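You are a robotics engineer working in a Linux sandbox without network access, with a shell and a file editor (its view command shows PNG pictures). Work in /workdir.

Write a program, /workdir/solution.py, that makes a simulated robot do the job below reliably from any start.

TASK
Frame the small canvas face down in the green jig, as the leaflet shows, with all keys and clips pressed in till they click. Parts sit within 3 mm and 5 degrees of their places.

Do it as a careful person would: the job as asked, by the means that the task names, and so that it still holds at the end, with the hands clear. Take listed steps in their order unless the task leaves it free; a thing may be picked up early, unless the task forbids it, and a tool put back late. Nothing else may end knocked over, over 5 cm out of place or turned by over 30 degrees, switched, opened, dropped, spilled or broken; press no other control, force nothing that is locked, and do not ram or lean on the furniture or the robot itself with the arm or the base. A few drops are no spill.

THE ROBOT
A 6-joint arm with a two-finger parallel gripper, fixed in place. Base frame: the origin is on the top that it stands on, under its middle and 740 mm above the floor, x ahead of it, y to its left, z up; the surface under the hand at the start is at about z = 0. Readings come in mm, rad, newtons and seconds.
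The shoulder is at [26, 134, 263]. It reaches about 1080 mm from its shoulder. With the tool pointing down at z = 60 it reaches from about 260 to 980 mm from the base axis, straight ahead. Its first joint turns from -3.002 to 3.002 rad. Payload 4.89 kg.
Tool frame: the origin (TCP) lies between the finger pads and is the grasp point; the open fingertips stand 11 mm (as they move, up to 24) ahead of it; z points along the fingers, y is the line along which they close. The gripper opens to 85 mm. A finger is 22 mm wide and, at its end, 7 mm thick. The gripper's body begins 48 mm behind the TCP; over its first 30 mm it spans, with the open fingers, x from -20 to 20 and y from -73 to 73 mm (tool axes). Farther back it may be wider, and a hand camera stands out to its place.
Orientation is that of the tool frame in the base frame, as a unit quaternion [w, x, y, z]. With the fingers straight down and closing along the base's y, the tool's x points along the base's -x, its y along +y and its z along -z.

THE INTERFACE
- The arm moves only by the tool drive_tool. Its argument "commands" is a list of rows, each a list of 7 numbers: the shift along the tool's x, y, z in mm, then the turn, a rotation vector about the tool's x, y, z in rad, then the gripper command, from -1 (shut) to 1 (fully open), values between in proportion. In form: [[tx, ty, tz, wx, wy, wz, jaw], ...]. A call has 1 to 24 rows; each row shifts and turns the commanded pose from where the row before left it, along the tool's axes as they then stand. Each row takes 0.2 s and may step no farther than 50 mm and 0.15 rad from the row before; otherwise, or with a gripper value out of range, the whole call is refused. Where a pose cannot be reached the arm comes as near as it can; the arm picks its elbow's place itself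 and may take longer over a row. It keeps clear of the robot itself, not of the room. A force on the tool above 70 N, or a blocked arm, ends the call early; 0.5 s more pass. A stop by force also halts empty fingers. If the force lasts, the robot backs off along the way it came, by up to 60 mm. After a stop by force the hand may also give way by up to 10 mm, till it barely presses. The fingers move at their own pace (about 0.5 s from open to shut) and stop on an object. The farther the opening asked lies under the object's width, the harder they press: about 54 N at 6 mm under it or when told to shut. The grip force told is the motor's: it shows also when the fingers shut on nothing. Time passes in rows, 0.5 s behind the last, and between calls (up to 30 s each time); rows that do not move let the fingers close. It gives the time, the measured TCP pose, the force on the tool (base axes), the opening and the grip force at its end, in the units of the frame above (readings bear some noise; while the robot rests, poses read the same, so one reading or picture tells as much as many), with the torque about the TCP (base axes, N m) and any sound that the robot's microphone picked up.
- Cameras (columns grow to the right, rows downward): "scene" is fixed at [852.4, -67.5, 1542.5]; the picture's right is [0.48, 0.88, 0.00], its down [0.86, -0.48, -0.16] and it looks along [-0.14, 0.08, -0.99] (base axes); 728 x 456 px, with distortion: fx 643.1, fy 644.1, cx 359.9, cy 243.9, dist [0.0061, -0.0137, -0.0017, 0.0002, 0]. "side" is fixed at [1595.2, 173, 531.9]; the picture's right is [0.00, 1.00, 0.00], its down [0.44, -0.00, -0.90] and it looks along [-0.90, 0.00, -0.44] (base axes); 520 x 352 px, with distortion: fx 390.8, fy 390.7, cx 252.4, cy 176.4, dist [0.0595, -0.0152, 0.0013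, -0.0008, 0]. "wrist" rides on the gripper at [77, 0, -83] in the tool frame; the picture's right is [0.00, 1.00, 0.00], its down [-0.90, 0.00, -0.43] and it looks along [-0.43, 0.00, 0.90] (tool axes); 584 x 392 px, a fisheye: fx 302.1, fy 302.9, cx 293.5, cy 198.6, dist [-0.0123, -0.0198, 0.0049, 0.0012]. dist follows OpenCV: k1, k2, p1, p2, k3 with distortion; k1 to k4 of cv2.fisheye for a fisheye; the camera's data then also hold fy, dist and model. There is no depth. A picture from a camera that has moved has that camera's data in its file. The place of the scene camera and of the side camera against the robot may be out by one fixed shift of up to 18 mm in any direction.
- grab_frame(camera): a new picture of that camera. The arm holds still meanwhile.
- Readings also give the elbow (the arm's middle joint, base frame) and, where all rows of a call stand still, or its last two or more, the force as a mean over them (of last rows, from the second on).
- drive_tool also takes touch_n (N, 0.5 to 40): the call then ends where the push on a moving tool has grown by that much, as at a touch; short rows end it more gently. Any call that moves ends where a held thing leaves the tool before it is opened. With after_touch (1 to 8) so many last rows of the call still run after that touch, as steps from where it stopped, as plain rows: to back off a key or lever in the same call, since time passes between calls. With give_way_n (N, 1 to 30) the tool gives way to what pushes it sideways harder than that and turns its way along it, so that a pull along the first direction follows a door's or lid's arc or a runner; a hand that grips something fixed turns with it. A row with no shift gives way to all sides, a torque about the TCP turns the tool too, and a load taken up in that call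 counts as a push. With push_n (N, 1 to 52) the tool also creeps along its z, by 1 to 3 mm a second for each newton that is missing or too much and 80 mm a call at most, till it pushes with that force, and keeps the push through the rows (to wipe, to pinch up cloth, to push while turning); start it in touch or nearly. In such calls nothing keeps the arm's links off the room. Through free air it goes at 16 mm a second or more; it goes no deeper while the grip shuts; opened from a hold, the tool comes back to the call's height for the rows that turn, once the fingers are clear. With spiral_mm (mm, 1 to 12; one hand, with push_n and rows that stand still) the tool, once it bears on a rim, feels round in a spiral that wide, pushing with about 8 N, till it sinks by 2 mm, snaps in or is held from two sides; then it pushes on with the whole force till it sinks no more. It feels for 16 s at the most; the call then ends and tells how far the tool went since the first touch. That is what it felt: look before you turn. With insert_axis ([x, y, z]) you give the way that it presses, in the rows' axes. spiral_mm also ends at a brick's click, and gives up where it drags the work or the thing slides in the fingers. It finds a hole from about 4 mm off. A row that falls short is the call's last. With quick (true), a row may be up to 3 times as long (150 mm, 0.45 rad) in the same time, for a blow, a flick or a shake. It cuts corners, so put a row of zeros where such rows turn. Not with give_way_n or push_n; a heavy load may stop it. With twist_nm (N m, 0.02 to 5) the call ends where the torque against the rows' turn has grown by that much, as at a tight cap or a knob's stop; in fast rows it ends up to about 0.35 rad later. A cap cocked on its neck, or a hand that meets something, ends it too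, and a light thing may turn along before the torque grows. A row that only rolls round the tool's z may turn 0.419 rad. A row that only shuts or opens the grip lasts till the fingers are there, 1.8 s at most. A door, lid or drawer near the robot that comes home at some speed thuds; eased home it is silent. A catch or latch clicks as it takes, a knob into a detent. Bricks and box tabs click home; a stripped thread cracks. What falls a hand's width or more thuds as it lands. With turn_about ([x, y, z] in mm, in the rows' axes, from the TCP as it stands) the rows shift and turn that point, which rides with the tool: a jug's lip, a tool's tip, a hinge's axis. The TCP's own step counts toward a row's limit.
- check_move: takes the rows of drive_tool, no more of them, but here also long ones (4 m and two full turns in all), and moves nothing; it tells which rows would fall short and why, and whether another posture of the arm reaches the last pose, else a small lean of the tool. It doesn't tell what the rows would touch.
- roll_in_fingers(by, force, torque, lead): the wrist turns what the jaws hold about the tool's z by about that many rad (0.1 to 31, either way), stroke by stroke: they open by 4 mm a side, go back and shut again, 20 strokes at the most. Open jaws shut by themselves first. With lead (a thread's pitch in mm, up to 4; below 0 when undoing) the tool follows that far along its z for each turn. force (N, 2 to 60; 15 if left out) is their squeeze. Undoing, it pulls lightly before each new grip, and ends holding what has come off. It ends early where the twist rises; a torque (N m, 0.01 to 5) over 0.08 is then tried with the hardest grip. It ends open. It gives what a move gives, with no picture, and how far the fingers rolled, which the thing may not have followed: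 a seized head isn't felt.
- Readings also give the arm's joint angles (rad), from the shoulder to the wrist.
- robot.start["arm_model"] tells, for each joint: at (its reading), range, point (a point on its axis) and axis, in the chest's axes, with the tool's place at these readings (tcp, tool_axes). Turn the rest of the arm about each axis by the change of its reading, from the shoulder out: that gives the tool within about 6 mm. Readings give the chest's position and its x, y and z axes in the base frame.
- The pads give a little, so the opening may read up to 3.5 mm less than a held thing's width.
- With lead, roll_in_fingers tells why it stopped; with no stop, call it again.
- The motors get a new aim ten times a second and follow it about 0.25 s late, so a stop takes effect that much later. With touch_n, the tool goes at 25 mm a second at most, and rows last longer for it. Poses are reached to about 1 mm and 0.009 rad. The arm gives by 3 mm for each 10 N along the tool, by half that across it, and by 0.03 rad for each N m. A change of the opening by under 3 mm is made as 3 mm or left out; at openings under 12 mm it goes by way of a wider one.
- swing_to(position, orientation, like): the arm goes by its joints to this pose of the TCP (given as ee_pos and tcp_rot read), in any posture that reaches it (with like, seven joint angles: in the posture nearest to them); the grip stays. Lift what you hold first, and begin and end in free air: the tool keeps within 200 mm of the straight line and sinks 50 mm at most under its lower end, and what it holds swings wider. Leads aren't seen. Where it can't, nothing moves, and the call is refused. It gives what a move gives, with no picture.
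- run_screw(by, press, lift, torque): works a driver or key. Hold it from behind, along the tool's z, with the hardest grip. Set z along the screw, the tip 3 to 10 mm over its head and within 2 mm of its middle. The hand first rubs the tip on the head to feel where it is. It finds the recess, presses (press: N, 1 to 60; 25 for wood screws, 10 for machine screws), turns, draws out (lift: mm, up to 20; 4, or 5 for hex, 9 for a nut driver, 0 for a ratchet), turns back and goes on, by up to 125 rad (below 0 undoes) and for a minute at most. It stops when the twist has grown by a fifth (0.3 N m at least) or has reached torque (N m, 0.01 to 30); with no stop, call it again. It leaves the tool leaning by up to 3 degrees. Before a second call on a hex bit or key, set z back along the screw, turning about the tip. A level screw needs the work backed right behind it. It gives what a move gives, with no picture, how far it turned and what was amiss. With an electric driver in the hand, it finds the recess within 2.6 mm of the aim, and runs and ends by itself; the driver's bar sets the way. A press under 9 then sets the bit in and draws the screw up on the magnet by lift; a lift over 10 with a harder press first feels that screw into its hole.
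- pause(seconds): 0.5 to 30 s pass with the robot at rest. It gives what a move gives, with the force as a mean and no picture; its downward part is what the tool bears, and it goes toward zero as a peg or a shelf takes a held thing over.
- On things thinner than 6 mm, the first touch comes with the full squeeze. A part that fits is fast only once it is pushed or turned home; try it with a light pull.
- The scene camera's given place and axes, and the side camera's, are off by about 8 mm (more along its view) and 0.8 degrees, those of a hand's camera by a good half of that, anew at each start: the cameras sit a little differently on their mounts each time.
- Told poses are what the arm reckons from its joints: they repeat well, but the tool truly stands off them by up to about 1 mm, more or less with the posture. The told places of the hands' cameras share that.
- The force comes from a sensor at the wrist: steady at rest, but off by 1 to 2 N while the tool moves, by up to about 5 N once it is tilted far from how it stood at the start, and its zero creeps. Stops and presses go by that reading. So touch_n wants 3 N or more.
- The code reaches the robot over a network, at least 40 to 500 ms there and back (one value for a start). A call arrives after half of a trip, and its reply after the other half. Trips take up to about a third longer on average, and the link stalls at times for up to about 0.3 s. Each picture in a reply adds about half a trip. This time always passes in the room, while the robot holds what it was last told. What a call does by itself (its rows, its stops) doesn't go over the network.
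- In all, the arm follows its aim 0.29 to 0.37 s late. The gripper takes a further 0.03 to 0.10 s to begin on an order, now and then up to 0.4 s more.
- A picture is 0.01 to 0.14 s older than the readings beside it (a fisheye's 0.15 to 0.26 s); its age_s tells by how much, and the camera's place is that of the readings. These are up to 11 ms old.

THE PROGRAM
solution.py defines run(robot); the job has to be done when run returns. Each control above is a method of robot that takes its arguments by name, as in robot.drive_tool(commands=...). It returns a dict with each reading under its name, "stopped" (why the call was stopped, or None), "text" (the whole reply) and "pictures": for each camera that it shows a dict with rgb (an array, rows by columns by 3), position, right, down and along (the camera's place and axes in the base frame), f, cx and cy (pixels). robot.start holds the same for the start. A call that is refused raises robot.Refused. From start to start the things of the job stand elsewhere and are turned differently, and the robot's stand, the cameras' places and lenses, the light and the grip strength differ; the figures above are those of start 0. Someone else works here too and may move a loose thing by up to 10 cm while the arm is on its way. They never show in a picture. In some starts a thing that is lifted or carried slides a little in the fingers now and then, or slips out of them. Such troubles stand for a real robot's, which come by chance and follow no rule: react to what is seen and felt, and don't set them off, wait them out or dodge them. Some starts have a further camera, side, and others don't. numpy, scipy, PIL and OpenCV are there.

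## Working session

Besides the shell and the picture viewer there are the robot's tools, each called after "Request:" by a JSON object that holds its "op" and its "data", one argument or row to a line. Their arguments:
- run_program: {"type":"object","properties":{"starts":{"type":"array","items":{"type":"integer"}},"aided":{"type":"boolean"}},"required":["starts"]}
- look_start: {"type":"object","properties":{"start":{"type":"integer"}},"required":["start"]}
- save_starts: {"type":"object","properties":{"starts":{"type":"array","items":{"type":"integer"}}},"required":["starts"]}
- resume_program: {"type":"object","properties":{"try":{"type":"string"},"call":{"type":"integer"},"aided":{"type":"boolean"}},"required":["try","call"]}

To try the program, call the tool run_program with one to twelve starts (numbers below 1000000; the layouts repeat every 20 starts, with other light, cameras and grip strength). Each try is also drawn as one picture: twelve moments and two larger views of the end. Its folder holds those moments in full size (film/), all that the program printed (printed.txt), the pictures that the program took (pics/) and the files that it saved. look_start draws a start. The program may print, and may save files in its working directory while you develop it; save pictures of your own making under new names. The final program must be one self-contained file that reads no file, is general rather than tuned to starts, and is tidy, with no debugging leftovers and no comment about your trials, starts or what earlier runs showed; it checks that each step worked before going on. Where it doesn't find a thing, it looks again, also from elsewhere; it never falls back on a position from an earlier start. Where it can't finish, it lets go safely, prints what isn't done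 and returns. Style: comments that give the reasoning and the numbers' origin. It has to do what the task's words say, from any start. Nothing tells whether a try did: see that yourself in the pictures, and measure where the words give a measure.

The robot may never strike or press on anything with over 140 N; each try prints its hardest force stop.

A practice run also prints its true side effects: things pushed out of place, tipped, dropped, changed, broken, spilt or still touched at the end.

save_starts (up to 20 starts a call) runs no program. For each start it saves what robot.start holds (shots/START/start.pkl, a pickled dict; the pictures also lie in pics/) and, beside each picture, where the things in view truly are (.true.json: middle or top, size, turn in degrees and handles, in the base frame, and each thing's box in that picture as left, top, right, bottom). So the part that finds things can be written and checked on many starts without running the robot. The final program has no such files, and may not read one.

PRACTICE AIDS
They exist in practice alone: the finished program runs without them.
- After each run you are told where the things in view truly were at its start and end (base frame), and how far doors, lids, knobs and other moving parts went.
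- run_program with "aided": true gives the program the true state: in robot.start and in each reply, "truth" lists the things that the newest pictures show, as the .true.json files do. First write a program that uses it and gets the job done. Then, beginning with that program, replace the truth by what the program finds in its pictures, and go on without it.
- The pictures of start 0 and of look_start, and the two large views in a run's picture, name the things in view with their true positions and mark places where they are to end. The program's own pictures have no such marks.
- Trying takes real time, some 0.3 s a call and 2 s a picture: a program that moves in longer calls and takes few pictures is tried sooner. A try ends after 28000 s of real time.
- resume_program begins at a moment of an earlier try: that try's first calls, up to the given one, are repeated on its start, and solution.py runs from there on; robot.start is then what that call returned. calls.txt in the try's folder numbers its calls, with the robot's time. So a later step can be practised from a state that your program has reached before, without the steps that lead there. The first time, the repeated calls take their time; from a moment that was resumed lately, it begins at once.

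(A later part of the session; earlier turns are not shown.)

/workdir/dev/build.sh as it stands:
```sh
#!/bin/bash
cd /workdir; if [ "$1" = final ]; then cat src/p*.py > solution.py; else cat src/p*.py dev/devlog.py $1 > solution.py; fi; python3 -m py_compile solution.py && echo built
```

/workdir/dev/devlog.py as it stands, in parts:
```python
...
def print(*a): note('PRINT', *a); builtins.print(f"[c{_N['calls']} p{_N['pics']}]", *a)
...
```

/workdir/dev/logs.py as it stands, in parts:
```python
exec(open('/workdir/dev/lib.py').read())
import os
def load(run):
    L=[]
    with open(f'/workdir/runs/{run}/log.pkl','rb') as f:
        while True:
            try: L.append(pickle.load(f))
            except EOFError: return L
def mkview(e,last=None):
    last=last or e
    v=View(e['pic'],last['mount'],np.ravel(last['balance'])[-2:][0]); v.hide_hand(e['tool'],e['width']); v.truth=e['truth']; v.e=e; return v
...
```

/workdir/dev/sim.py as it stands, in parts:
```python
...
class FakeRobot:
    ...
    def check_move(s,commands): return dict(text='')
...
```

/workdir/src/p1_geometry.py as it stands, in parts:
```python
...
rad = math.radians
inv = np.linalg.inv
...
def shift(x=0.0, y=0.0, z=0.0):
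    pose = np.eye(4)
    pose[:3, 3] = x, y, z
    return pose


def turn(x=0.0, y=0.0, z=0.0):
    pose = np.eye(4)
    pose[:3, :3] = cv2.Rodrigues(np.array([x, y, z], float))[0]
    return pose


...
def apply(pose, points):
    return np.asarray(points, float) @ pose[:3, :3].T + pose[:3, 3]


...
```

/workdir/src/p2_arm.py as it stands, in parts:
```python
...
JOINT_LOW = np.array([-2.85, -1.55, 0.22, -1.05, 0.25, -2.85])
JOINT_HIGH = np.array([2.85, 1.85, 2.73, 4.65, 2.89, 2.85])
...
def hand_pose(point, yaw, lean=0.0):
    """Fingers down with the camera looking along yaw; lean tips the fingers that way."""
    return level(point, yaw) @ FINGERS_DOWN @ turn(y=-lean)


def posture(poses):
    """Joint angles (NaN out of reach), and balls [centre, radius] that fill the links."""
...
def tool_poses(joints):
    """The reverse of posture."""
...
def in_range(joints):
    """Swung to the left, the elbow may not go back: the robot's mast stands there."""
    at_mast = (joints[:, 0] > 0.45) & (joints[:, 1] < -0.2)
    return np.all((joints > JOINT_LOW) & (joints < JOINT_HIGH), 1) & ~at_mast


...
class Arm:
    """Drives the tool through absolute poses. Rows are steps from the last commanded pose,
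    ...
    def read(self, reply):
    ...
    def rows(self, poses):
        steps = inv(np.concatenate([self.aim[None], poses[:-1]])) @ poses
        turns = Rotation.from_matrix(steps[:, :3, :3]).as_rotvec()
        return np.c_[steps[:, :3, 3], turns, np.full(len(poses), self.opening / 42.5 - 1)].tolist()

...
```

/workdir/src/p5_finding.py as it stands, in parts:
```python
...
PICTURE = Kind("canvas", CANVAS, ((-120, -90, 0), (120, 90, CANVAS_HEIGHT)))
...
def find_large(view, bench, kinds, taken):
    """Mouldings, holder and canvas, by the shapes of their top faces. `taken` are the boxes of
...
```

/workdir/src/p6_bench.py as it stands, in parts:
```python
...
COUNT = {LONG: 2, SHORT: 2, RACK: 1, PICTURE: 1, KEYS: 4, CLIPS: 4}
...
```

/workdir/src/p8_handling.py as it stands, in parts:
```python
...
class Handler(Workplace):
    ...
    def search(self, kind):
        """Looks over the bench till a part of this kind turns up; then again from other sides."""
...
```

View /workdir/view/a.jpg

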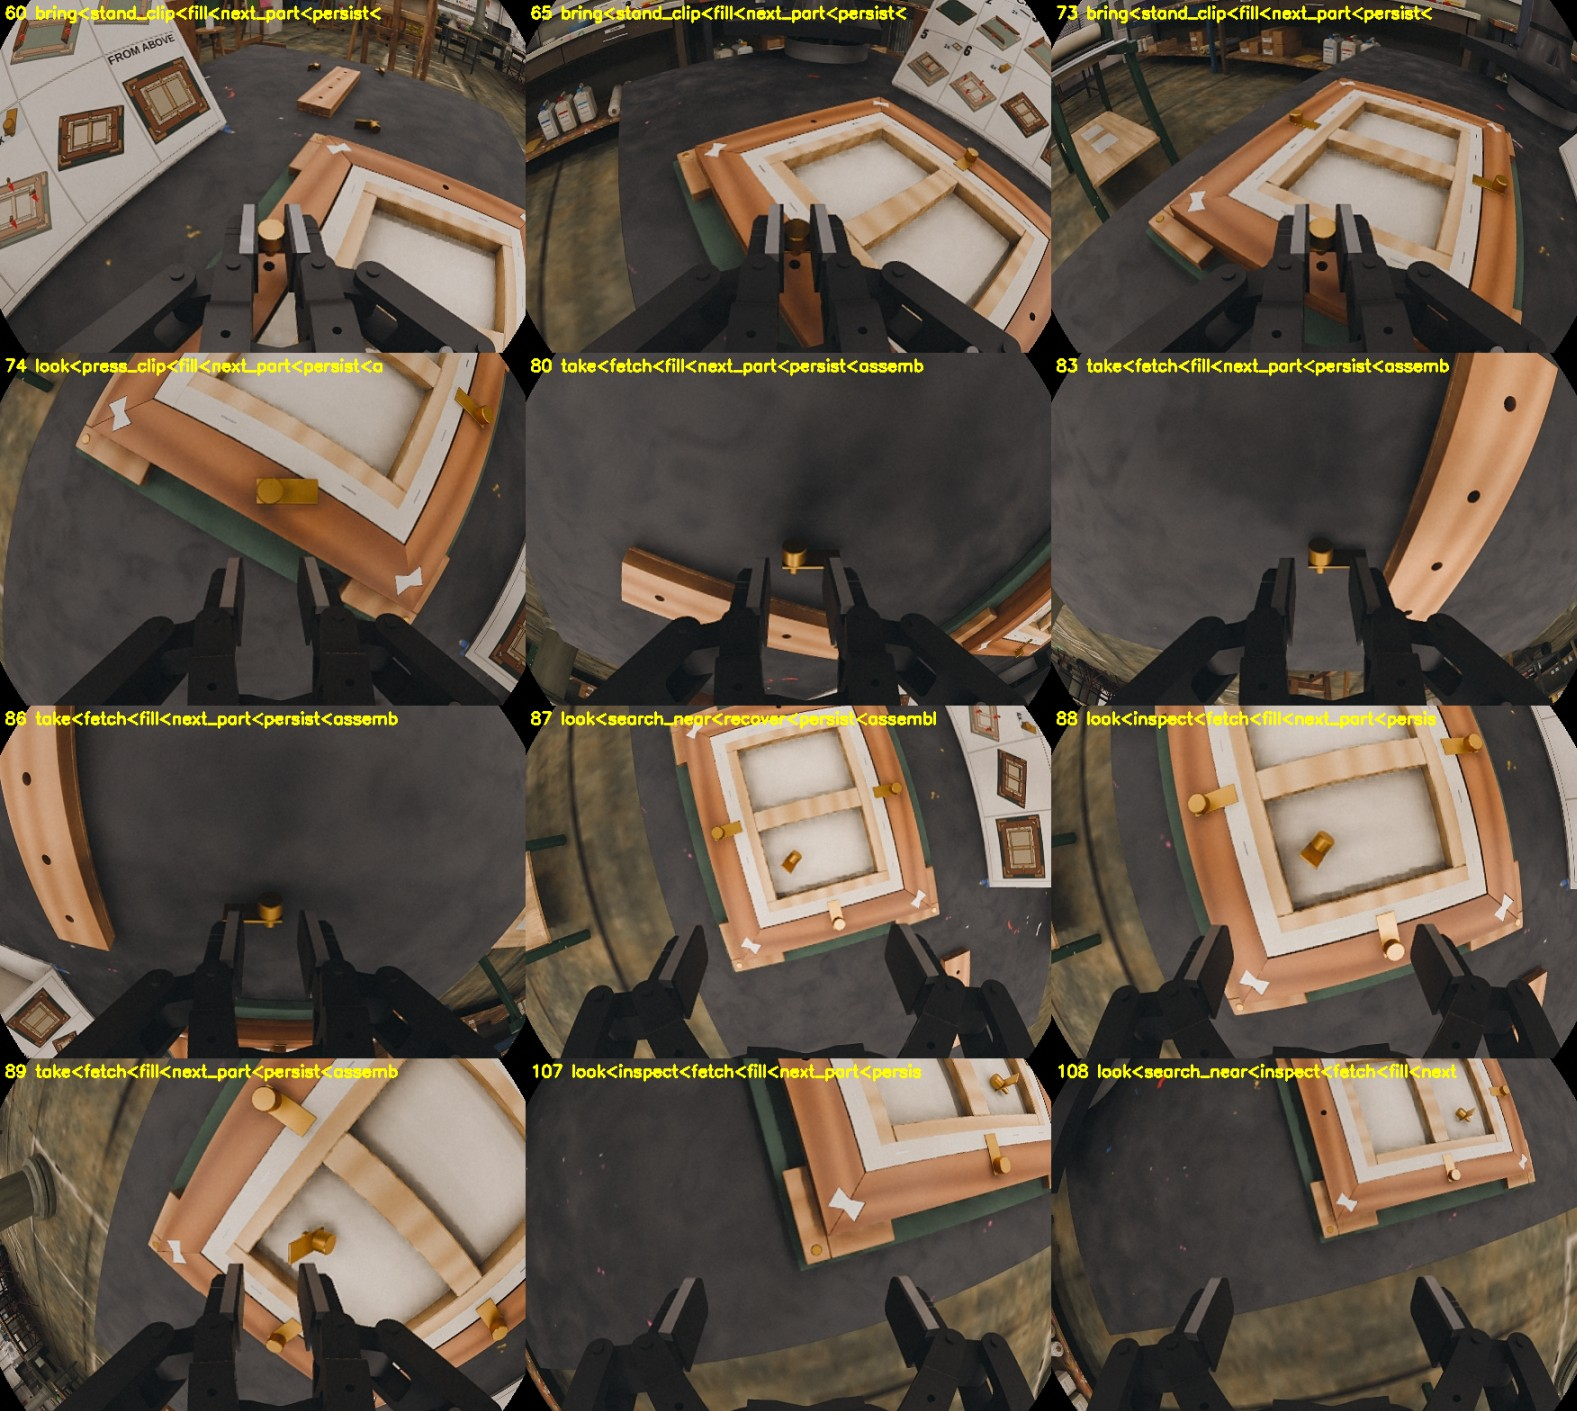

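```bash
cd /workdir; grep -v "> check" runs/017_start19/trace.txt | grep -E "PRINT|held:|check_hold|sink|stopped|snap|search_near" | cut -c1-170 | sed -n '1,200p' | awk '$1>600'
```

```text
 612    320 p30     fit check_hold 0.84 [ 0.9 -0.3  0.5  0.1  0.9 -0.1]
 612    320 p30     held: truth - est [ 0.4 -0.4 -0.2] yaw 135.0 134.9 tilt 0
 762    392 p34     fit check_hold 0.68 [-0.8  0.2  0.6 -0.1 -0.7  0. ]
 762    392 p34     held: truth - est [ 0.4 -0.6 -0.2] yaw -45.0 -44.9 tilt 0
 798    444 p38    fit check_hold 0.91 [ 0.1 -0.3 -0.2 -6.4 -0.  -0. ]
 798    444 p38    held: truth - est [ 0.3 -0.1 -0. ] yaw -45.0 -0.2 tilt 0
 798    444 p38   sink [138.2 107.7  37. ]/-45.6 11.0 0.5  
 815    464 p38      >  stopped in row 8: the force on the tool changed by as much as was asked; th [583.3 319.5  60.6] [-0.5  0.   1.6]
 817    467 p38      > snap  [583.3 319.7  59.5] [-3.6 -0.5 13.2]
 845    504 p41    fit check_hold 0.90 [ 0.2 -0.9 -2.8 -3.4 -0.  -0. ]
 845    504 p41    held: truth - est [0.4 1.7 3. ] yaw 135.0 -0.0 tilt 0
 845    504 p41   sink [-137.7 -108.8   37. ]/-44.6 11.0 0.5  
 851    511 p41      >  stopped in row 7: the force on the tool changed by as much as was asked; th [540.5 -29.9  68.2] [-0.1 -0.4  1.1]
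 852    516 p41      >  stopped in row 3: it sank and bears again, or is held from two sides; the c [540.9 -31.4  60.4] [0.2 0.1 0.9]
 862    528 p41      > snap  [540.3 -28.4  59.5] [-3.2  0.8 12.4]
 867    534 p42   search_near 
 872    540 p43  PRINT trying again: a key was not where it had been
 888    563 p46    fit check_hold 0.57 [ 0.3 -5.8 -7.1 -0.3  0.   0. ]
 888    563 p46    held: truth - est [ 0.9 -0.1  0.4] yaw 45.0 90.3 tilt 0
 888    563 p46   sink [ 138.1 -108.2   37. ]/44.9 11.0 0.5  
 904    584 p46      > snap  [736.2 166.5  59.4] [-7.1 -0.8 20.2]
 930    617 p49    fit check_hold 0.88 [ 0.3 -1.3 -0.7  3.5  0.  -0. ]
 930    617 p49    held: truth - est [ 0.1  0.2 -0.2] yaw 45.0 90.2 tilt 0
 930    617 p49   sink [-138.   107.6   37. ]/44.9 11.0 0.5  
 947    638 p49      >  stopped in row 8: the force on the tool changed by as much as was asked; th [388.1 124.3  60.7] [-1.1  0.1  1.1]
 950    642 p49      > snap  [388.1 124.4  59.4] [-4.6  0.  19.7]
 960    656 p51   search_near 
 964    660 p52  PRINT trying again: a canvas was not where it had been
 994    705 p56    fit check_hold 0.93 [ 0.2  5.4  0.2 -0.1 -0.4  0.3]
 994    705 p56    held: truth - est [ 4.9 -5.3 -0.5] yaw 45.0 45.2 tilt 0
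 994    705 p56   sink [ 0.1  0.2 18. ]/-0.1 22.0   
1000    712 p56      >  stopped in row 7: the force on the tool changed by as much as was asked; th [542.3 165.9  66.9] [-0.4  0.5 -0.4]
1001    716 p56      >  stopped in row 3: it sank and bears again, or is held from two sides; the c [542.2 166.5  56.2] [ 0.  -0.1  0. ]
1006    719 p57    fit check_hold 0.94 [ 0.  -1.1  0.3 -2.  -0.1 -0.2]
1006    719 p57    held: truth - est [ 4.8 -4.4 -0.4] yaw 45.0 44.7 tilt 2
1006    719 p57   sink [ 0.1  0.2 18. ]/-0.1 22.0   
1012    727 p57      >  stopped in row 8: the force on the tool changed by as much as was asked; th [541.9 165.6  66.4] [-0.3 -0.4 -1.3]
1013    730 p57      >  stopped in row 3: it sank and bears again, or is held from two sides; the c [541.5 165.2  56.3] [-0.1  1.3  1. ]
1018    734 p58    fit check_hold 0.91 [-0.  -1.2  1.7 -2.5  0.1 -0. ]
1018    734 p58    held: truth - est [ 3.6 -3.5 -0.3] yaw 45.0 44.6 tilt 2
1018    734 p58   sink [ 0.1  0.2 18. ]/-0.1 22.0   
1024    741 p58      >  stopped in row 6: the force on the tool changed by as much as was asked; th [541.6 165.5  67.1] [ 0.  -0.2 -1. ]
1025    744 p58      >  stopped in row 3: it sank and bears again, or is held from two sides; the c [541.9 164.9  56.4] [-1.1 -0.4  1.5]
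1026    746 p58  PRINT trying again: a canvas did not go into its place
1031    754 p59     fit check_hold 0.94 [ 0.  -1.9  1.5 -3.1 -0.  -0. ]
1031    754 p59     held: truth - est [ 3.1 -2.9  0.1] yaw 46.0 45.9 tilt 3
1037    762 p59      >  stopped in row 7: the force on the tool changed by as much as was asked; th [ 385.6 -145.7   32.8] [-0.1 -0.3 -0.8]
1401    891 p72   search_near 
1405    895 p73  PRINT trying again: a canvas was not where it had been
1766   1020 p86   search_near 
1770   1024 p87  PRINT trying again: a canvas was not where it had been
2131   1148 p100  search_near 
2135   1152 p101 PRINT trying again: a canvas was not where it had been
2640   1370 p129  PRINT could not look at a part of the bench: no place to look from
2662   1414 p132   fit check_hold 0.98 [ 0.2 -0.2 -2.6 -0.1 -0.4 -0. ]
2662   1414 p132   held: truth - est [ 0.3 -0.  -0.1] yaw 45.0 44.8 tilt 0
2662   1414 p132  sink [-0.2  0.  18. ]/-0.1 22.0   
2701   1467 p136   fit check_hold 0.00 [-0. -0.  0. -0. -0.  0.]
2701   1467 p136   held: truth - est [0.5 0.1 0.1] yaw -105.0 -15.0 tilt 1
2701   1467 p136  sink [ -0.1 106.   37.5]/-60.1 12.5 0.5  
2707   1474 p136     >  stopped in row 6: the force on the tool changed by as much as was asked; th [481.7 201.3  64.7] [-0.9  2.1  4.5]
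2708   1484 p136     >  stopped in row 3: it sank and bears again, or is held from two sides; the c [481.7 203.3  58.2] [0.8 3.1 2.9]
2744   1527 p138     > snap  [487.6 220.6  71.3] [-9.1 -2.2 34.1]
2772   1566 p141   fit check_hold 0.31 [ 0.1  3.2 -3.6  7.9  0.1 -0. ]
2772   1566 p141   held: truth - est [0.3 0.2 0.9] yaw 14.0 104.9 tilt 2
2772   1566 p141  sink [  -0.3 -106.    37.5]/59.9 12.5 0.5  
2778   1574 p141     >  stopped in row 6: the force on the tool changed by as much as was asked; th [656.7  76.2  66. ] [ 1.7 -0.1  1.2]
2779   1578 p141     >  stopped in row 3: it sank and bears again, or is held from two sides; the c [656.8  75.2  57.1] [ 1.3 -0.7  2.5]
2821   1627 p143     > snap  [637.1  70.1  71.2] [-11.7   1.3  42.1]
2848   1665 p146   fit check_hold 0.57 [ 0.2  2.9 -4.5  6.9  0.  -0. ]
2848   1665 p146   held: truth - est [-0.2  0.4  0.4] yaw 74.0 165.1 tilt 1
2848   1665 p146  sink [135.8  -0.1  37.5]/119.9 12.5 0.5  
2917   1750 p149     > snap  [658.7 241.7  71.3] [-12.9  -3.   43.5]
2938   1777 p152    fit check_hold 0.80 [-0.9 -0.  -0.7 -3.4 -0.1 -0. ]
2938   1777 p152    held: truth - est [ 0.8 -0.5 -0.1] yaw 89.0 -93.4 tilt 90
2972   1826 p155   fit check_hold -0.00 [-0. -0. -0. -0.  0. -0.]
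2972   1826 p155   held: truth - est [ 0.4 -0.2 -0.5] yaw -76.0 15.0 tilt 2
2972   1826 p155  sink [-136.2    0.2   37.5]/-30.1 12.5 0.5  
2978   1833 p155     >  stopped in row 5: the force on the tool changed by as much as was asked; th [470.5  29.6  65.5] [1.1 2.  3. ]
2979   1837 p155     >  stopped in row 3: it sank and bears again, or is held from two sides; the c [471.1  29.4  57. ] [0.9 2.1 3.9]
3037   1904 p158     > snap  [465.2  49.4  71.2] [-5.7  1.3 27.8]
3043   1911 p159 PRINT the canvas is framed
3043   1911 p159 PRINT robot 1911 s, real 1997 s, cpu 242 s
```

```bash
cd /workdir; grep -h "> check" runs/017_start1*/trace.txt | sed -E 's/.*> check//' | sed -E 's/[0-9.]+/N/g' | sort | uniq -c | sort -rn | head; ls runs/*/keep.pkl; cat $(dirname $(ls runs/*/keep.pkl | head -1))/printed.txt | cut -c1-260
```

```text
    684  would fall short: row N (row N: the arm would meet the robot's body; short by N mm and N rad; no clear posture reaches the last pose from her
    555  would fall short: row N, N (row N: the arm would meet the robot's body; short by N mm and N rad; no clear posture reaches the last pose from
    290  would fall short: row N, N, N (row N: the arm would meet the robot's body; short by N mm and N rad; no clear posture reaches the last pose 
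    205  would fall short: row N, N (row N: the arm would meet the robot's body; short by N mm and N rad; no clear posture reaches the last pose from h
    165  would fall short: row N (row N: the arm would meet the robot's body; short by N mm and N rad; no clear posture reaches the last pose from here;
    132  would fall short: row N, N (row N: the arm would meet the robot's body; short by N mm and N rad; no clear posture reaches the last pose from 
    110  would fall short: row N, N, N, N (row N: the arm would meet the robot's body; short by N mm and N rad; no clear posture reaches the last p
    109  would fall short: row N, N, N, N, N (row N: the arm would meet the robot's body; short by N mm and N rad; no clear posture reaches the la
    100  would fall short: row N, N, N, N, N, N, N (row N: the arm would meet the robot's body; short by N mm and N rad; no clear posture reache
     99  would fall short: row N (row N: the arm would meet the robot's body; short by N mm and N rad; no clear posture reaches the last pose from here
runs/012_start1/keep.pkl
runs/012_start2/keep.pkl
-75  | 35 0: 6 t's body 283 | 35 90: 6 t's body 301 | 35 -90: 6 t's body 301 | 35 140: 6 t's body 286 | 80 0: 6 t's body 271 | 200 0: 6 t's body 215 | 300 0: ok | 400 0: ok
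-60  | 35 0: 6 t's body 283 | 35 90: 6 t's body 283 | 35 -90: 6 t's body 283 | 35 140: 6 t's body 301 | 80 0: 6 t's body 271 | 200 0: 6 t's body 215 | 300 0: ok | 400 0: ok
-45  | 35 0: 6 t's body 283 | 35 90: 6 t's body 283 | 35 -90: 6 t's body 283 | 35 140: 6 t's body 283 | 80 0: 6 t's body 271 | 200 0: 6 t's body 215 | 300 0: ok | 400 0: ok
-30  | 35 0: 6 t's body 283 | 35 90: 6 t's body 283 | 35 -90: 6 t's body 283 | 35 140: 6 t's body 283 | 80 0: 6 t's body 271 | 200 0: 6 t's body 215 | 300 0: ok | 400 0: ok
-15  | 35 0: 6 t's body 283 | 35 90: 6 t's body 283 | 35 -90: 6 t's body 283 | 35 140: 6 t's body 283 | 80 0: 6 t's body 271 | 200 0: 6 t's body 215 | 300 0: ok | 400 0: ok
0  | 35 0: 6 t's body 283 | 35 90: 6 t's body 283 | 35 -90: 6 t's body 283 | 35 140: 6 t's body 283 | 80 0: 6 t's body 271 | 200 0: 6 t's body 215 | 300 0: ok | 400 0: ok
20  | 35 0: 6 t's body 283 | 35 90: 6 t's body 283 | 35 -90: 6 t's body 283 | 35 140: 6 t's body 283 | 80 0: 6 t's body 271 | 200 0: 6 t's body 215 | 300 0: ok | 400 0: ok
45  | 35 0: 6 t's body 283 | 35 90: 6 t's body 283 | 35 -90: 6 t's body 283 | 35 140: 6 t's body 283 | 80 0: 6 t's body 273 | 200 0: 6 t's body 216 | 300 0: ok | 400 0: ok
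70  | 35 0: 6 t's body 283 | 35 90: 6 t's body 283 | 35 -90: 6 t's body 283 | 35 140: 6 t's body 283 | 80 0: 6 t's body 271 | 200 0: 6 t's body 322 | 300 0: 6 t's body 374 | 400 0: 6 t's body 395
100  | 35 0: 6 t's body 283 | 35 90: 6 t's body 283 | 35 -90: 6 t's body 283 | 35 140: 6 t's body 283 | 80 0: 6 t's body 273 | 200 0: 6 t's body 343 | 300 0: 6 t's body 400 | 400 0: 6 t's body 423
{"the arm would meet the robot's body"}
```

```bash
cd /workdir; export OMP_NUM_THREADS=1 OPENBLAS_NUM_THREADS=1; cat dev/lib.py | head -30; python3 dev/logs.py 017_start19 "[55,50,51,71,72,41,40,45,37]" 3 0.9
```

```text
import glob,sys,pickle,time
for f in sorted(glob.glob('/workdir/src/p*.py')): exec(compile(open(f).read(),f,'exec'))
np.set_printoptions(precision=2, suppress=True, linewidth=170)
```

View /workdir/view/a.jpg

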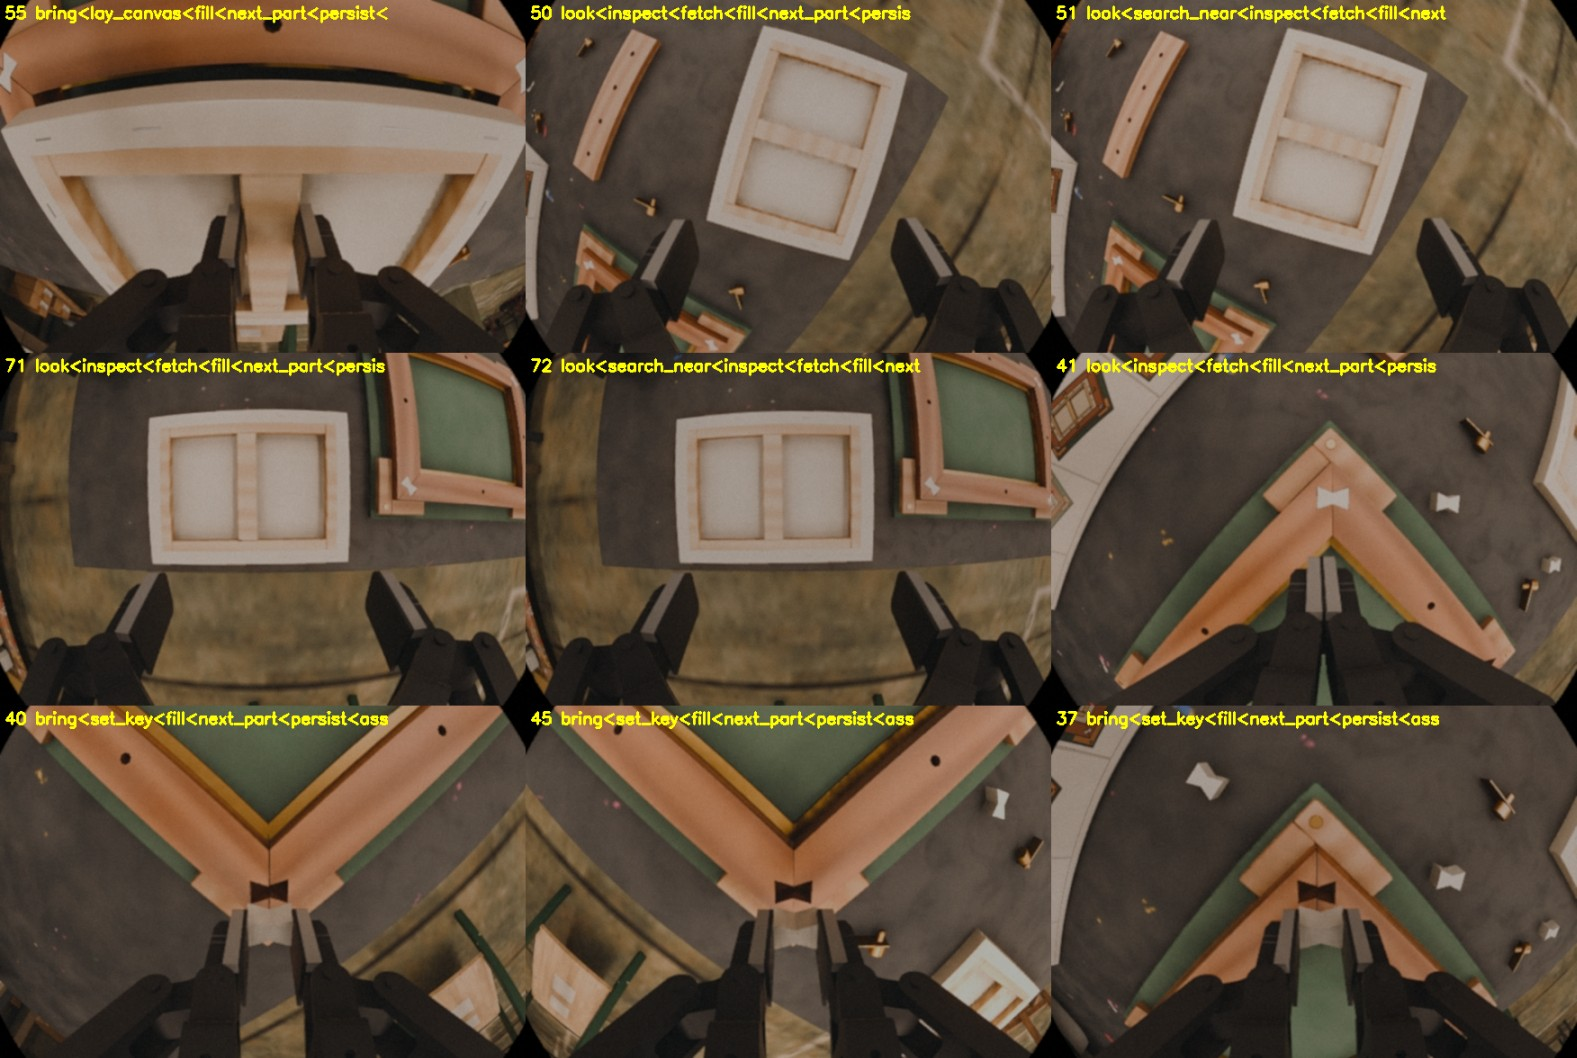

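```bash
cd /workdir; export OMP_NUM_THREADS=1 OPENBLAS_NUM_THREADS=1; cat > /tmp/d1.py <<'E'
exec(open('/workdir/dev/logs.py').read().split("if __name__")[0])
L=load('017_start19')
for i in (36,38,39,41,42):
    e=L[i]; print(i,e['by'][:30],[(n[:4],apply(inv(e['jig']),p[:3,3]).round().tolist(),pl,round(m,2)) for n,p,pl,m in e['things'] if n=='key'])
KIND={k.name:k for k in COUNT}
for i in (50,51,71,72):
    e=L[i]; v=mkview(e); jig=e['jig']
    print(i,[(n[:4],apply(inv(jig),p[:3,3]).round().tolist(),pl,round(m,2)) for n,p,pl,m in e['things'] if n=='canvas'],[(apply(inv(jig),t['centre']).round()) for t in e['truth'] if t['name']=='canvas'])
    _f=fit_outline
    def fit_outline(o,p,*a,**k):
        r=_f(o,p,*a,**k); print('   fit',apply(inv(jig),p[:3,3]).round(),apply(inv(jig),r[0][:3,3]).round(1),round(r[1],2)); return r
    _p=peaks
    def peaks(s,*a): print('   max',s.max()); return _p(s,*a)
    print([(t.kind.name,t.match) for t in find_large(v,jig,[PICTURE],[])], 'gain',e['balance'], v.rgb[150,300])
    fit_outline=_f; peaks=_p
E
python3 /tmp/d1.py
```

```text
36 take<fetch<fill<next_part<pers [('key', [203.0, 40.0, 8.0], False, np.float64(0.98)), ('key', [135.0, 200.0, 8.0], False, np.float64(0.99)), ('key', [368.0, 332.0, 8.0], False, np.float64(1.0)), ('key', [269.0, -111.0, 8.0], False, np.float64(0.98))]
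38 look<inspect<fetch<fill<next_p [('key', [203.0, 40.0, 8.0], False, np.float64(0.98)), ('key', [135.0, 200.0, 8.0], False, np.float64(0.99)), ('key', [138.0, 108.0, 28.0], True, np.float64(1.0)), ('key', [269.0, -111.0, 8.0], False, np.float64(0.98))]
39 take<fetch<fill<next_part<pers [('key', [203.0, 40.0, 8.0], False, np.float64(0.98)), ('key', [136.0, 199.0, 8.0], False, np.float64(1.0)), ('key', [138.0, 108.0, 28.0], True, np.float64(1.0)), ('key', [269.0, -111.0, 8.0], False, np.float64(0.98)), ('key', [137.0, 118.0, 44.0], False, np.float64(0.93))]
41 look<inspect<fetch<fill<next_p [('key', [203.0, 40.0, 8.0], False, np.float64(0.98)), ('key', [-138.0, -108.0, 28.0], True, np.float64(1.0)), ('key', [138.0, 108.0, 28.0], True, np.float64(1.0)), ('key', [269.0, -111.0, 8.0], False, np.float64(0.98)), ('key', [137.0, 118.0, 44.0], False, np.float64(0.93))]
42 look<search_near<inspect<fetch [('key', [203.0, 40.0, 8.0], False, np.float64(0.98)), ('key', [-138.0, -108.0, 28.0], True, np.float64(1.0)), ('key', [138.0, 108.0, 28.0], True, np.float64(1.0)), ('key', [269.0, -111.0, 8.0], False, np.float64(0.98))]
50 [('canv', [436.0, -67.0, 0.0], False, np.float64(0.97)), ('canv', [441.0, -84.0, 0.0], False, np.float64(1.0))] []
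   max 0.92045385
   fit [442. -85.   0.] [440.6 -84.8   0. ] 1.0
   fit [441. -85.   0.] [440.7 -84.7   1.4] 1.0
   fit [406. -94.   0.] [409.1 -92.4   0. ] 0.67
   fit [409. -92.   0.] [408.6 -92.4   1.7] 0.65
[('canvas', np.float64(1.0))] gain 0.6888108 [168.07 143.96 123.3 ]
51 [('canv', [441.0, -85.0, 0.0], False, np.float64(1.0))] []
   max 0.9244293
   fit [440. -83.   0.] [440.8 -84.4   0. ] 1.0
   fit [441. -84.   0.] [440.9 -84.3   1.3] 1.0
   fit [407. -92.   0.] [409.3 -91.9   0. ] 0.66
   fit [409. -92.   0.] [408.9 -92.    1.6] 0.65
[('canvas', np.float64(1.0))] gain 0.6888108 [174.96 149.47 132.94]
71 [('canv', [-330.0, -109.0, 1.0], False, np.float64(1.0)), ('canv', [-311.0, -117.0, 5.0], False, np.float64(0.91))] []
   max 0.8956845
   fit [-328. -113.    0.] [-329.9 -113.     0. ] 1.0
   fit [-330. -113.    0.] [-329.9 -113.1    1.6] 1.0
   fit [-370. -113.    0.] [-367.6 -113.4    0. ] 0.6
   fit [-368. -113.    0.] [-368.  -113.3    2. ] 0.6
   fit [-358.  -83.    0.] [-360.8  -83.9    0. ] 0.43
   fit [-361.  -84.    0.] [-360.8  -83.8   -0. ] 0.43
   fit [-301.  -89.    0.] [-299.7  -83.3    0. ] 0.43
   fit [-300.  -83.    0.] [-299.7  -83.3    0.1] 0.43
   fit [-358. -143.    0.] [-360.2 -142.7    0. ] 0.48
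   fit [-360. -143.    0.] [-360.2 -142.7    0.1] 0.48
   fit [-301. -143.    0.] [-299.1 -142.1    0. ] 0.43
   fit [-299. -142.    0.] [-299.2 -142.2   -0.1] 0.43
[('canvas', np.float64(1.0))] gain 0.6888108 [169.45 156.36 144.65]
72 [('canv', [-330.0, -113.0, 0.0], False, np.float64(1.0))] []
   max 0.8880527
   fit [-328. -111.    0.] [-330.  -112.9    0. ] 1.0
   fit [-330. -113.    0.] [-330.1 -113.     1.7] 1.0
   fit [-370. -111.    0.] [-367.4 -113.3    0. ] 0.57
   fit [-367. -113.    0.] [-368.3 -111.8   13.9] 0.56
   fit [-289. -111.    0.] [-297.4 -112.6    0. ] 0.61
   fit [-297. -113.    0.] [-296.6 -112.7    2.2] 0.6
   fit [-358.  -81.    0.] [-361.   -83.9    0. ] 0.43
   fit [-361.  -84.    0.] [-361.   -83.8   -0. ] 0.43
   fit [-358. -144.    0.] [-360.4 -142.7    0. ] 0.48
   fit [-360. -143.    0.] [-360.4 -142.6    0.1] 0.48
   fit [-301. -144.    0.] [-299.3 -142.     0. ] 0.43
   fit [-299. -142.    0.] [-299.3 -142.     0. ] 0.43
[('canvas', np.float64(1.0))] gain 0.6888108 [159.12 146.72 135.01]
```

```bash
cd /workdir; export OMP_NUM_THREADS=1 OPENBLAS_NUM_THREADS=1; cat dev/leafdbg.py | cut -c1-260; cat dev/sim.py | cut -c1-220; cat dev/why.py | cut -c1-220
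```

```text
exec(open('dev/plan.py').read().split("if __name__")[0])
def mk(n):
    l=LAY[n]; r=R2(l['tool']); f=Dry(r); r.f=f; f.jig=l['jig']; f.leaflet=l['leaflet']; f.doubt=4; f.frame=f.jig
    f.things=[Thing(KIND[k],p,.95,None) for k,p in l['things']]; return f
def chart(f,name=None):
    im=np.full((460,640,3),255,np.uint8); J=inv(f.jig)
    def px(P): P=apply(J,P); return np.c_[320+P[:,0]/2,340-P[:,1]/2].round().astype(np.int32)
    for b in f.boxes(): cv2.polylines(im,[cv2.convexHull(px(b.points(999)))],True,(0,0,0) if b.extent.max()>25 else (0,0,255),1)
    c=px(SHOULDER[None])[0]
    for r in (221,920): cv2.circle(im,tuple(map(int,c)),r//2,(255,0,0),1)
    cv2.polylines(im,[px(apply(f.jig,rectangle(-600,600,-225,475,0)))],True,(0,128,0),1)
    return im[20:]
if __name__=='__main__':
    ims=[label(chart(mk(n)),n) for n in eval(sys.argv[1])]; sheet(ims,3,scale=.8)
# kinematic stand-in for planning tests
exec(open('/workdir/dev/logs.py').read().split("if __name__")[0])
class FakeRobot:
    class Refused(Exception): pass
    def __init__(s,T): s.T=T.copy(); s.w=85.; s.t=0; s.start=s.reply()
    def reply(s):
        x,y,z,w=Rotation.from_matrix(s.T[:3,:3]).as_quat()
        return dict(tcp_rot=[w,x,y,z],ee_pos=s.T[:3,3].tolist(),wrist_force=[0,0,0],moment=[0,0,0],gripper_width=s.w,stopped=None,text='')
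    def drive_tool(s,commands,**k):
        for r in commands: s.T=s.T@shift(*r[:3])@turn(*r[3:6]); s.w=(r[6]+1)*42.5; s.t+=.2
        s.t+=.9; return s.reply()
    def check_move(s,commands): return dict(text='')
def place(run,i=-1):
    e=load(run)[i]; w=Workplace(FakeRobot(e['tool'])); w.jig=e['jig']; w.leaflet=e['leaflet']; w.doubt=4; w.snap=lambda:None; return w
exec(open('dev/leafdbg.py').read().rsplit("if __name__",1)[0])
def failed(n):
    f=mk(n); d=pickle.load(open(f'/tmp/fail{n}.pkl','rb')); f.leaflet_home=f.leaflet; f.leaflet=d['leaflet']; f.arm.aim=f.arm.pose=d['aim']; f.robot.T=d['aim']; f.things=[]
    for k,p,pl in d['things']: t=Thing(KIND[k],p,.95,None); t.placed=pl; f.things.append(t)
    return f
if __name__=='__main__':
  ims=[]
  for n in eval(sys.argv[1]):
    f=failed(n); ims.append(label(chart(f),n))
    kind=next(k for k in (KEYS,PICTURE,CLIPS) if f.loose(k))
    for part in f.loose(kind):
        G=grasps_of(part,ANY_FACES[kind],[ground_plane(kind,part.pose[2,:3],.9)] if kind.small and abs(part.pose[2,:3]).max()>.98 else []); T=part.pose@np.array([g.tool for g in G])
        ok=in_range(posture(T)[0])&in_range(posture(raised(T,45))[0])
        print(n,kind.name,apply(inv(f.jig),part.point).round(),'reach %.0f'%norm((part.point-SHOULDER)[:2]),'up',part.pose[2,:3],'grasps',len(G),'in range',ok.sum(),'no leaf',(f.grasp_room(part,G,f.boxes(part,leaflet=Fal
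  sheet(ims,3,scale=.8)
```

```bash
cd /workdir; export OMP_NUM_THREADS=1 OPENBLAS_NUM_THREADS=1; python3 dev/leafdbg.py "[0,2,3,4,18,8,15,17,13]"
```

```text
(no output)
```

View /workdir/view/a.jpg

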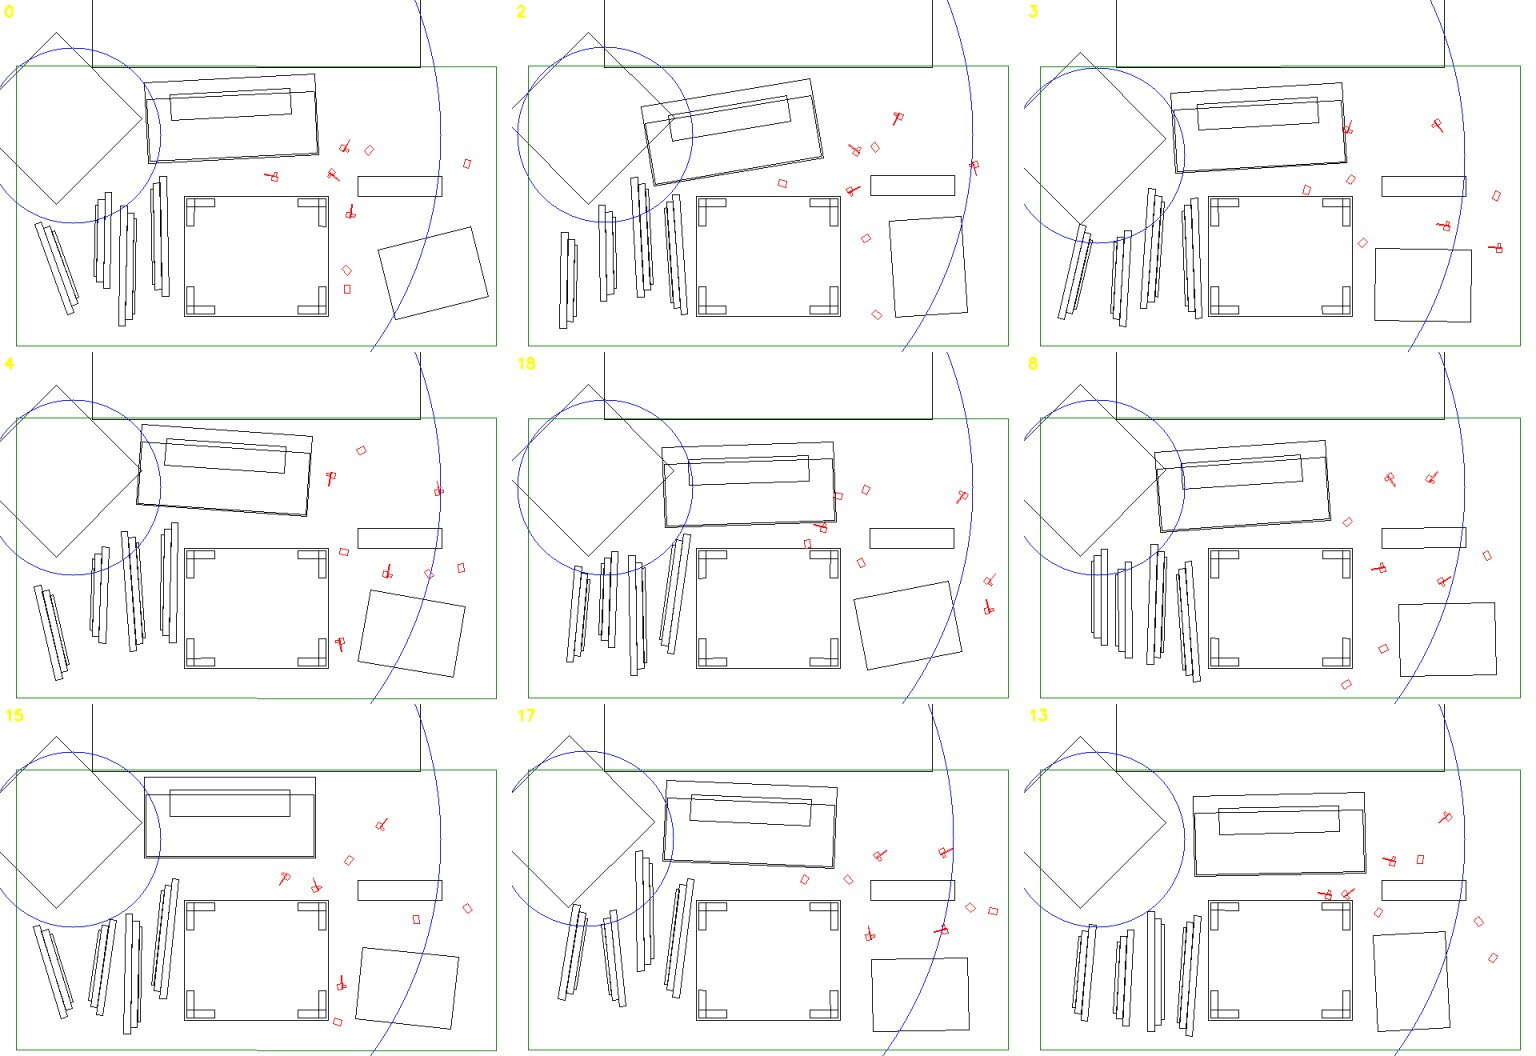

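```bash
cd /workdir; cat > dev/ex12.py <<'E'
import re
def run(robot):
    a=Arm(robot); out=[]; rng=np.random.default_rng(1)
    q0=posture(a.aim[None])[0][0]
    while len(out)<700:
        f=rad(rng.uniform(-75,115)); r=rng.uniform(120,520); z=rng.uniform(20,420)
        tilt=rng.uniform(0,1.25)*(rng.random()<.8); d=rng.uniform(0,math.tau)
        T=shift(60+r*math.cos(f),r*math.sin(f),z)@turn(tilt*math.cos(d),tilt*math.sin(d),0)@hand_pose((0,0,0),rng.uniform(0,math.tau))
        q=posture(T[None])[0]
        if not np.all((q>JOINT_LOW)&(q<JOINT_HIGH)): continue
        Q=q0+np.r_[np.linspace(0,.5,5)[1:],np.linspace(.5,1,21)[1:]][:,None]*(q[0]-q0)
        W=tool_poses(Q)
        try: t=robot.check_move(commands=a.rows(W))['text']
        except robot.Refused as e: t='refused '+str(e)
        out.append((Q,t))
    pickle.dump(out,open('self.pkl','wb'))
E
dev/build.sh dev/ex12.py
```

```text
built
```

Request:
{"op": "run_program", "data": {
  "starts": [1],
  "aided": true
}}

```text
start 1: the program ran to its end; ended at 224 s after 700 calls; force stops 0; side effects: none; picture: runs/018_start1/film.png
truly, at the start (base frame, mm): long frame moulding middle [392.0, -24.0, 12.0], turned 141.0 degrees; short frame moulding middle [331.0, -181.0, 12.0], turned 136.0 degrees; long frame moulding middle [345.0, -98.0, 12.0], turned -42.0 degrees; short frame moulding middle [276.0, -253.0, 12.0], turned -35.0 degrees; small canvas middle [886.0, 344.0, 9.0], turned 44.0 degrees; dovetail key middle [693.0, 319.0, 8.0], turned 103.0 degrees; canvas clip middle [662.0, 358.0, 7.0], turned 154.0 degrees; dovetail key middle [737.0, 271.0, 8.0], turned 137.0 degrees; canvas clip middle [955.0, 524.0, 7.0], turned -43.0 degrees; dovetail key middle [605.0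, 370.0, 8.0], turned 84.0 degrees; canvas clip middle [636.0, 527.0, 7.0], turned -133.0 degrees; dovetail key middle [826.0, 623.0, 8.0], turned 102.0 degrees; canvas clip middle [501.0, 332.0, 7.0], turned -67.0 degrees; leaflet middle [337.0, 370.0, 133.0], turned 45.0 degrees
truly, at the end (base frame, mm): long frame moulding middle [392.0, -24.0, 12.0], turned 141.0 degrees; short frame moulding middle [331.0, -181.0, 12.0], turned 136.0 degrees; long frame moulding middle [345.0, -98.0, 12.0], turned -42.0 degrees; short frame moulding middle [276.0, -253.0, 12.0], turned -35.0 degrees; small canvas middle [886.0, 344.0, 9.0], turned 44.0 degrees; dovetail key middle [693.0, 319.0, 8.0], turned 103.0 degrees; canvas clip middle [662.0, 358.0, 7.0], turned 154.0 degrees; dovetail key middle [737.0, 271.0, 8.0], turned 137.0 degrees; canvas clip middle [955.0, 524.0, 7.0], turned -43.0 degrees; dovetail key middle [605.0, 370.0, 8.0], turned 84.0 degrees; canvas clip middle [636.0, 527.0, 7.0], turned -133.0 degrees; dovetail key middle [826.0, 623.0, 8.0], turned 102.0 degrees; canvas clip middle [501.0, 332.0, 7.0], turned -67.0 degrees; leaflet middle [337.0, 370.0, 133.0], turned 45.0 degrees
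```

```bash
cd /workdir; export OMP_NUM_THREADS=1 OPENBLAS_NUM_THREADS=1; cat > /tmp/d2.py <<'E'
exec(open('/workdir/dev/lib.py').read())
import re,collections
D=pickle.load(open('/workdir/runs/018_start1/self.pkl','rb'))
C=collections.defaultdict(list)
for Q,t in D: C[re.sub(r'[\d.]+','N',re.sub(r'(\d+, )+','',t))].append(t)
for k,v in sorted(C.items(),key=lambda x:-len(x[1]))[:7]: print(len(v),v[0][:420])
good=[];bad=[]
for Q,t in D:
    if t.startswith('refused'): continue
    m=re.search(r'short: row (\d+)',t)
    k=int(m[1])-1 if m else len(Q)
    good+=list(Q[:k])
    if m: bad.append(Q[k])
good,bad=np.array(good),np.array(bad); print(len(good),len(bad)); pickle.dump((good,bad),open('/tmp/self.pkl','wb'))
for nm,Q in (('good',good),('bad',bad)): print(nm,Q.min(0),Q.max(0), in_range(Q).mean())
import matplotlib; matplotlib.use('Agg'); import matplotlib.pyplot as P
f,A=P.subplots(2,3,figsize=(15,8))
for a,(i,j) in zip(A.ravel(),((0,1),(1,2),(2,3),(3,4),(0,2),(4,5))):
    a.plot(good[:,i],good[:,j],'.',ms=1,c='g'); a.plot(bad[:,i],bad[:,j],'.',ms=4,c='r'); a.set_xlabel(i); a.set_ylabel(j)
P.tight_layout(); P.savefig('/workdir/view/a.jpg',dpi=85)
E
python3 /tmp/d2.py
```

```text
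596 every row is in reach
17 would fall short: row 12, 13, 14, 15, 16, 17, 18, 19, 20, 21, 22, 23, 24 (row 12: the arm would meet the robot's body; short by 7.0 mm and 0.0 rad; no clear posture reaches the last pose from here; it does with the tool turned by [-0.262, 0.052, 0.035] rad about the base axes)
17 would fall short: row 23, 24 (row 23: the arm would meet the robot's body; short by 17.0 mm and 0.017 rad; no clear posture reaches the last pose from here; it does with the tool turned by [-0.175, -0.192, 0.017] rad about the base axes)
16 would fall short: row 24 (row 24: the arm would meet the robot's body; short by 6.0 mm and 0.07 rad; no clear posture reaches the last pose from here; it does with the tool turned by [0.14, 0.209, 0.052] rad about the base axes)
15 would fall short: row 23, 24 (row 23: the arm would meet the robot's body; short by 8.0 mm and 0.035 rad; no clear posture reaches the last pose from here; it does with the tool turned by [0.0, -0.105, 0.244] rad about the base axes)
13 would fall short: row 4, 5, 6, 7, 8, 9, 10, 11, 12, 13, 14, 15, 16, 17, 18, 19, 20, 21, 22, 23, 24 (row 4: the arm would meet the robot's body; short by 28.0 mm and 0.07 rad; no clear posture reaches the last pose from here; it does with the tool turned by [-0.401, -0.332, -0.07] rad about the base axes)
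13 would fall short: row 13, 14, 15, 16, 17, 18, 19, 20, 21, 22, 23, 24 (row 13: the arm would meet the robot's body; short by 12.0 mm and 0.07 rad; no clear posture reaches the last pose from here)
15822 104
good [-2.05 -1.42  1.04  0.59  0.34 -2.84] [1.94 1.03 2.73 4.48 2.74 2.85] 0.9698521046643913
bad [-2.02 -1.23  1.94  0.82  0.83 -2.65] [1.61 0.95 2.72 4.17 2.67 2.74] 0.4326923076923077Traceback (most recent call last):
  File "/tmp/d2.py", line 16, in <module>
    import matplotlib; matplotlib.use('Agg'); import matplotlib.pyplot as P
    ^^^^^^^^^^^^^^^^^
ModuleNotFoundError: No module named 'matplotlib'
```

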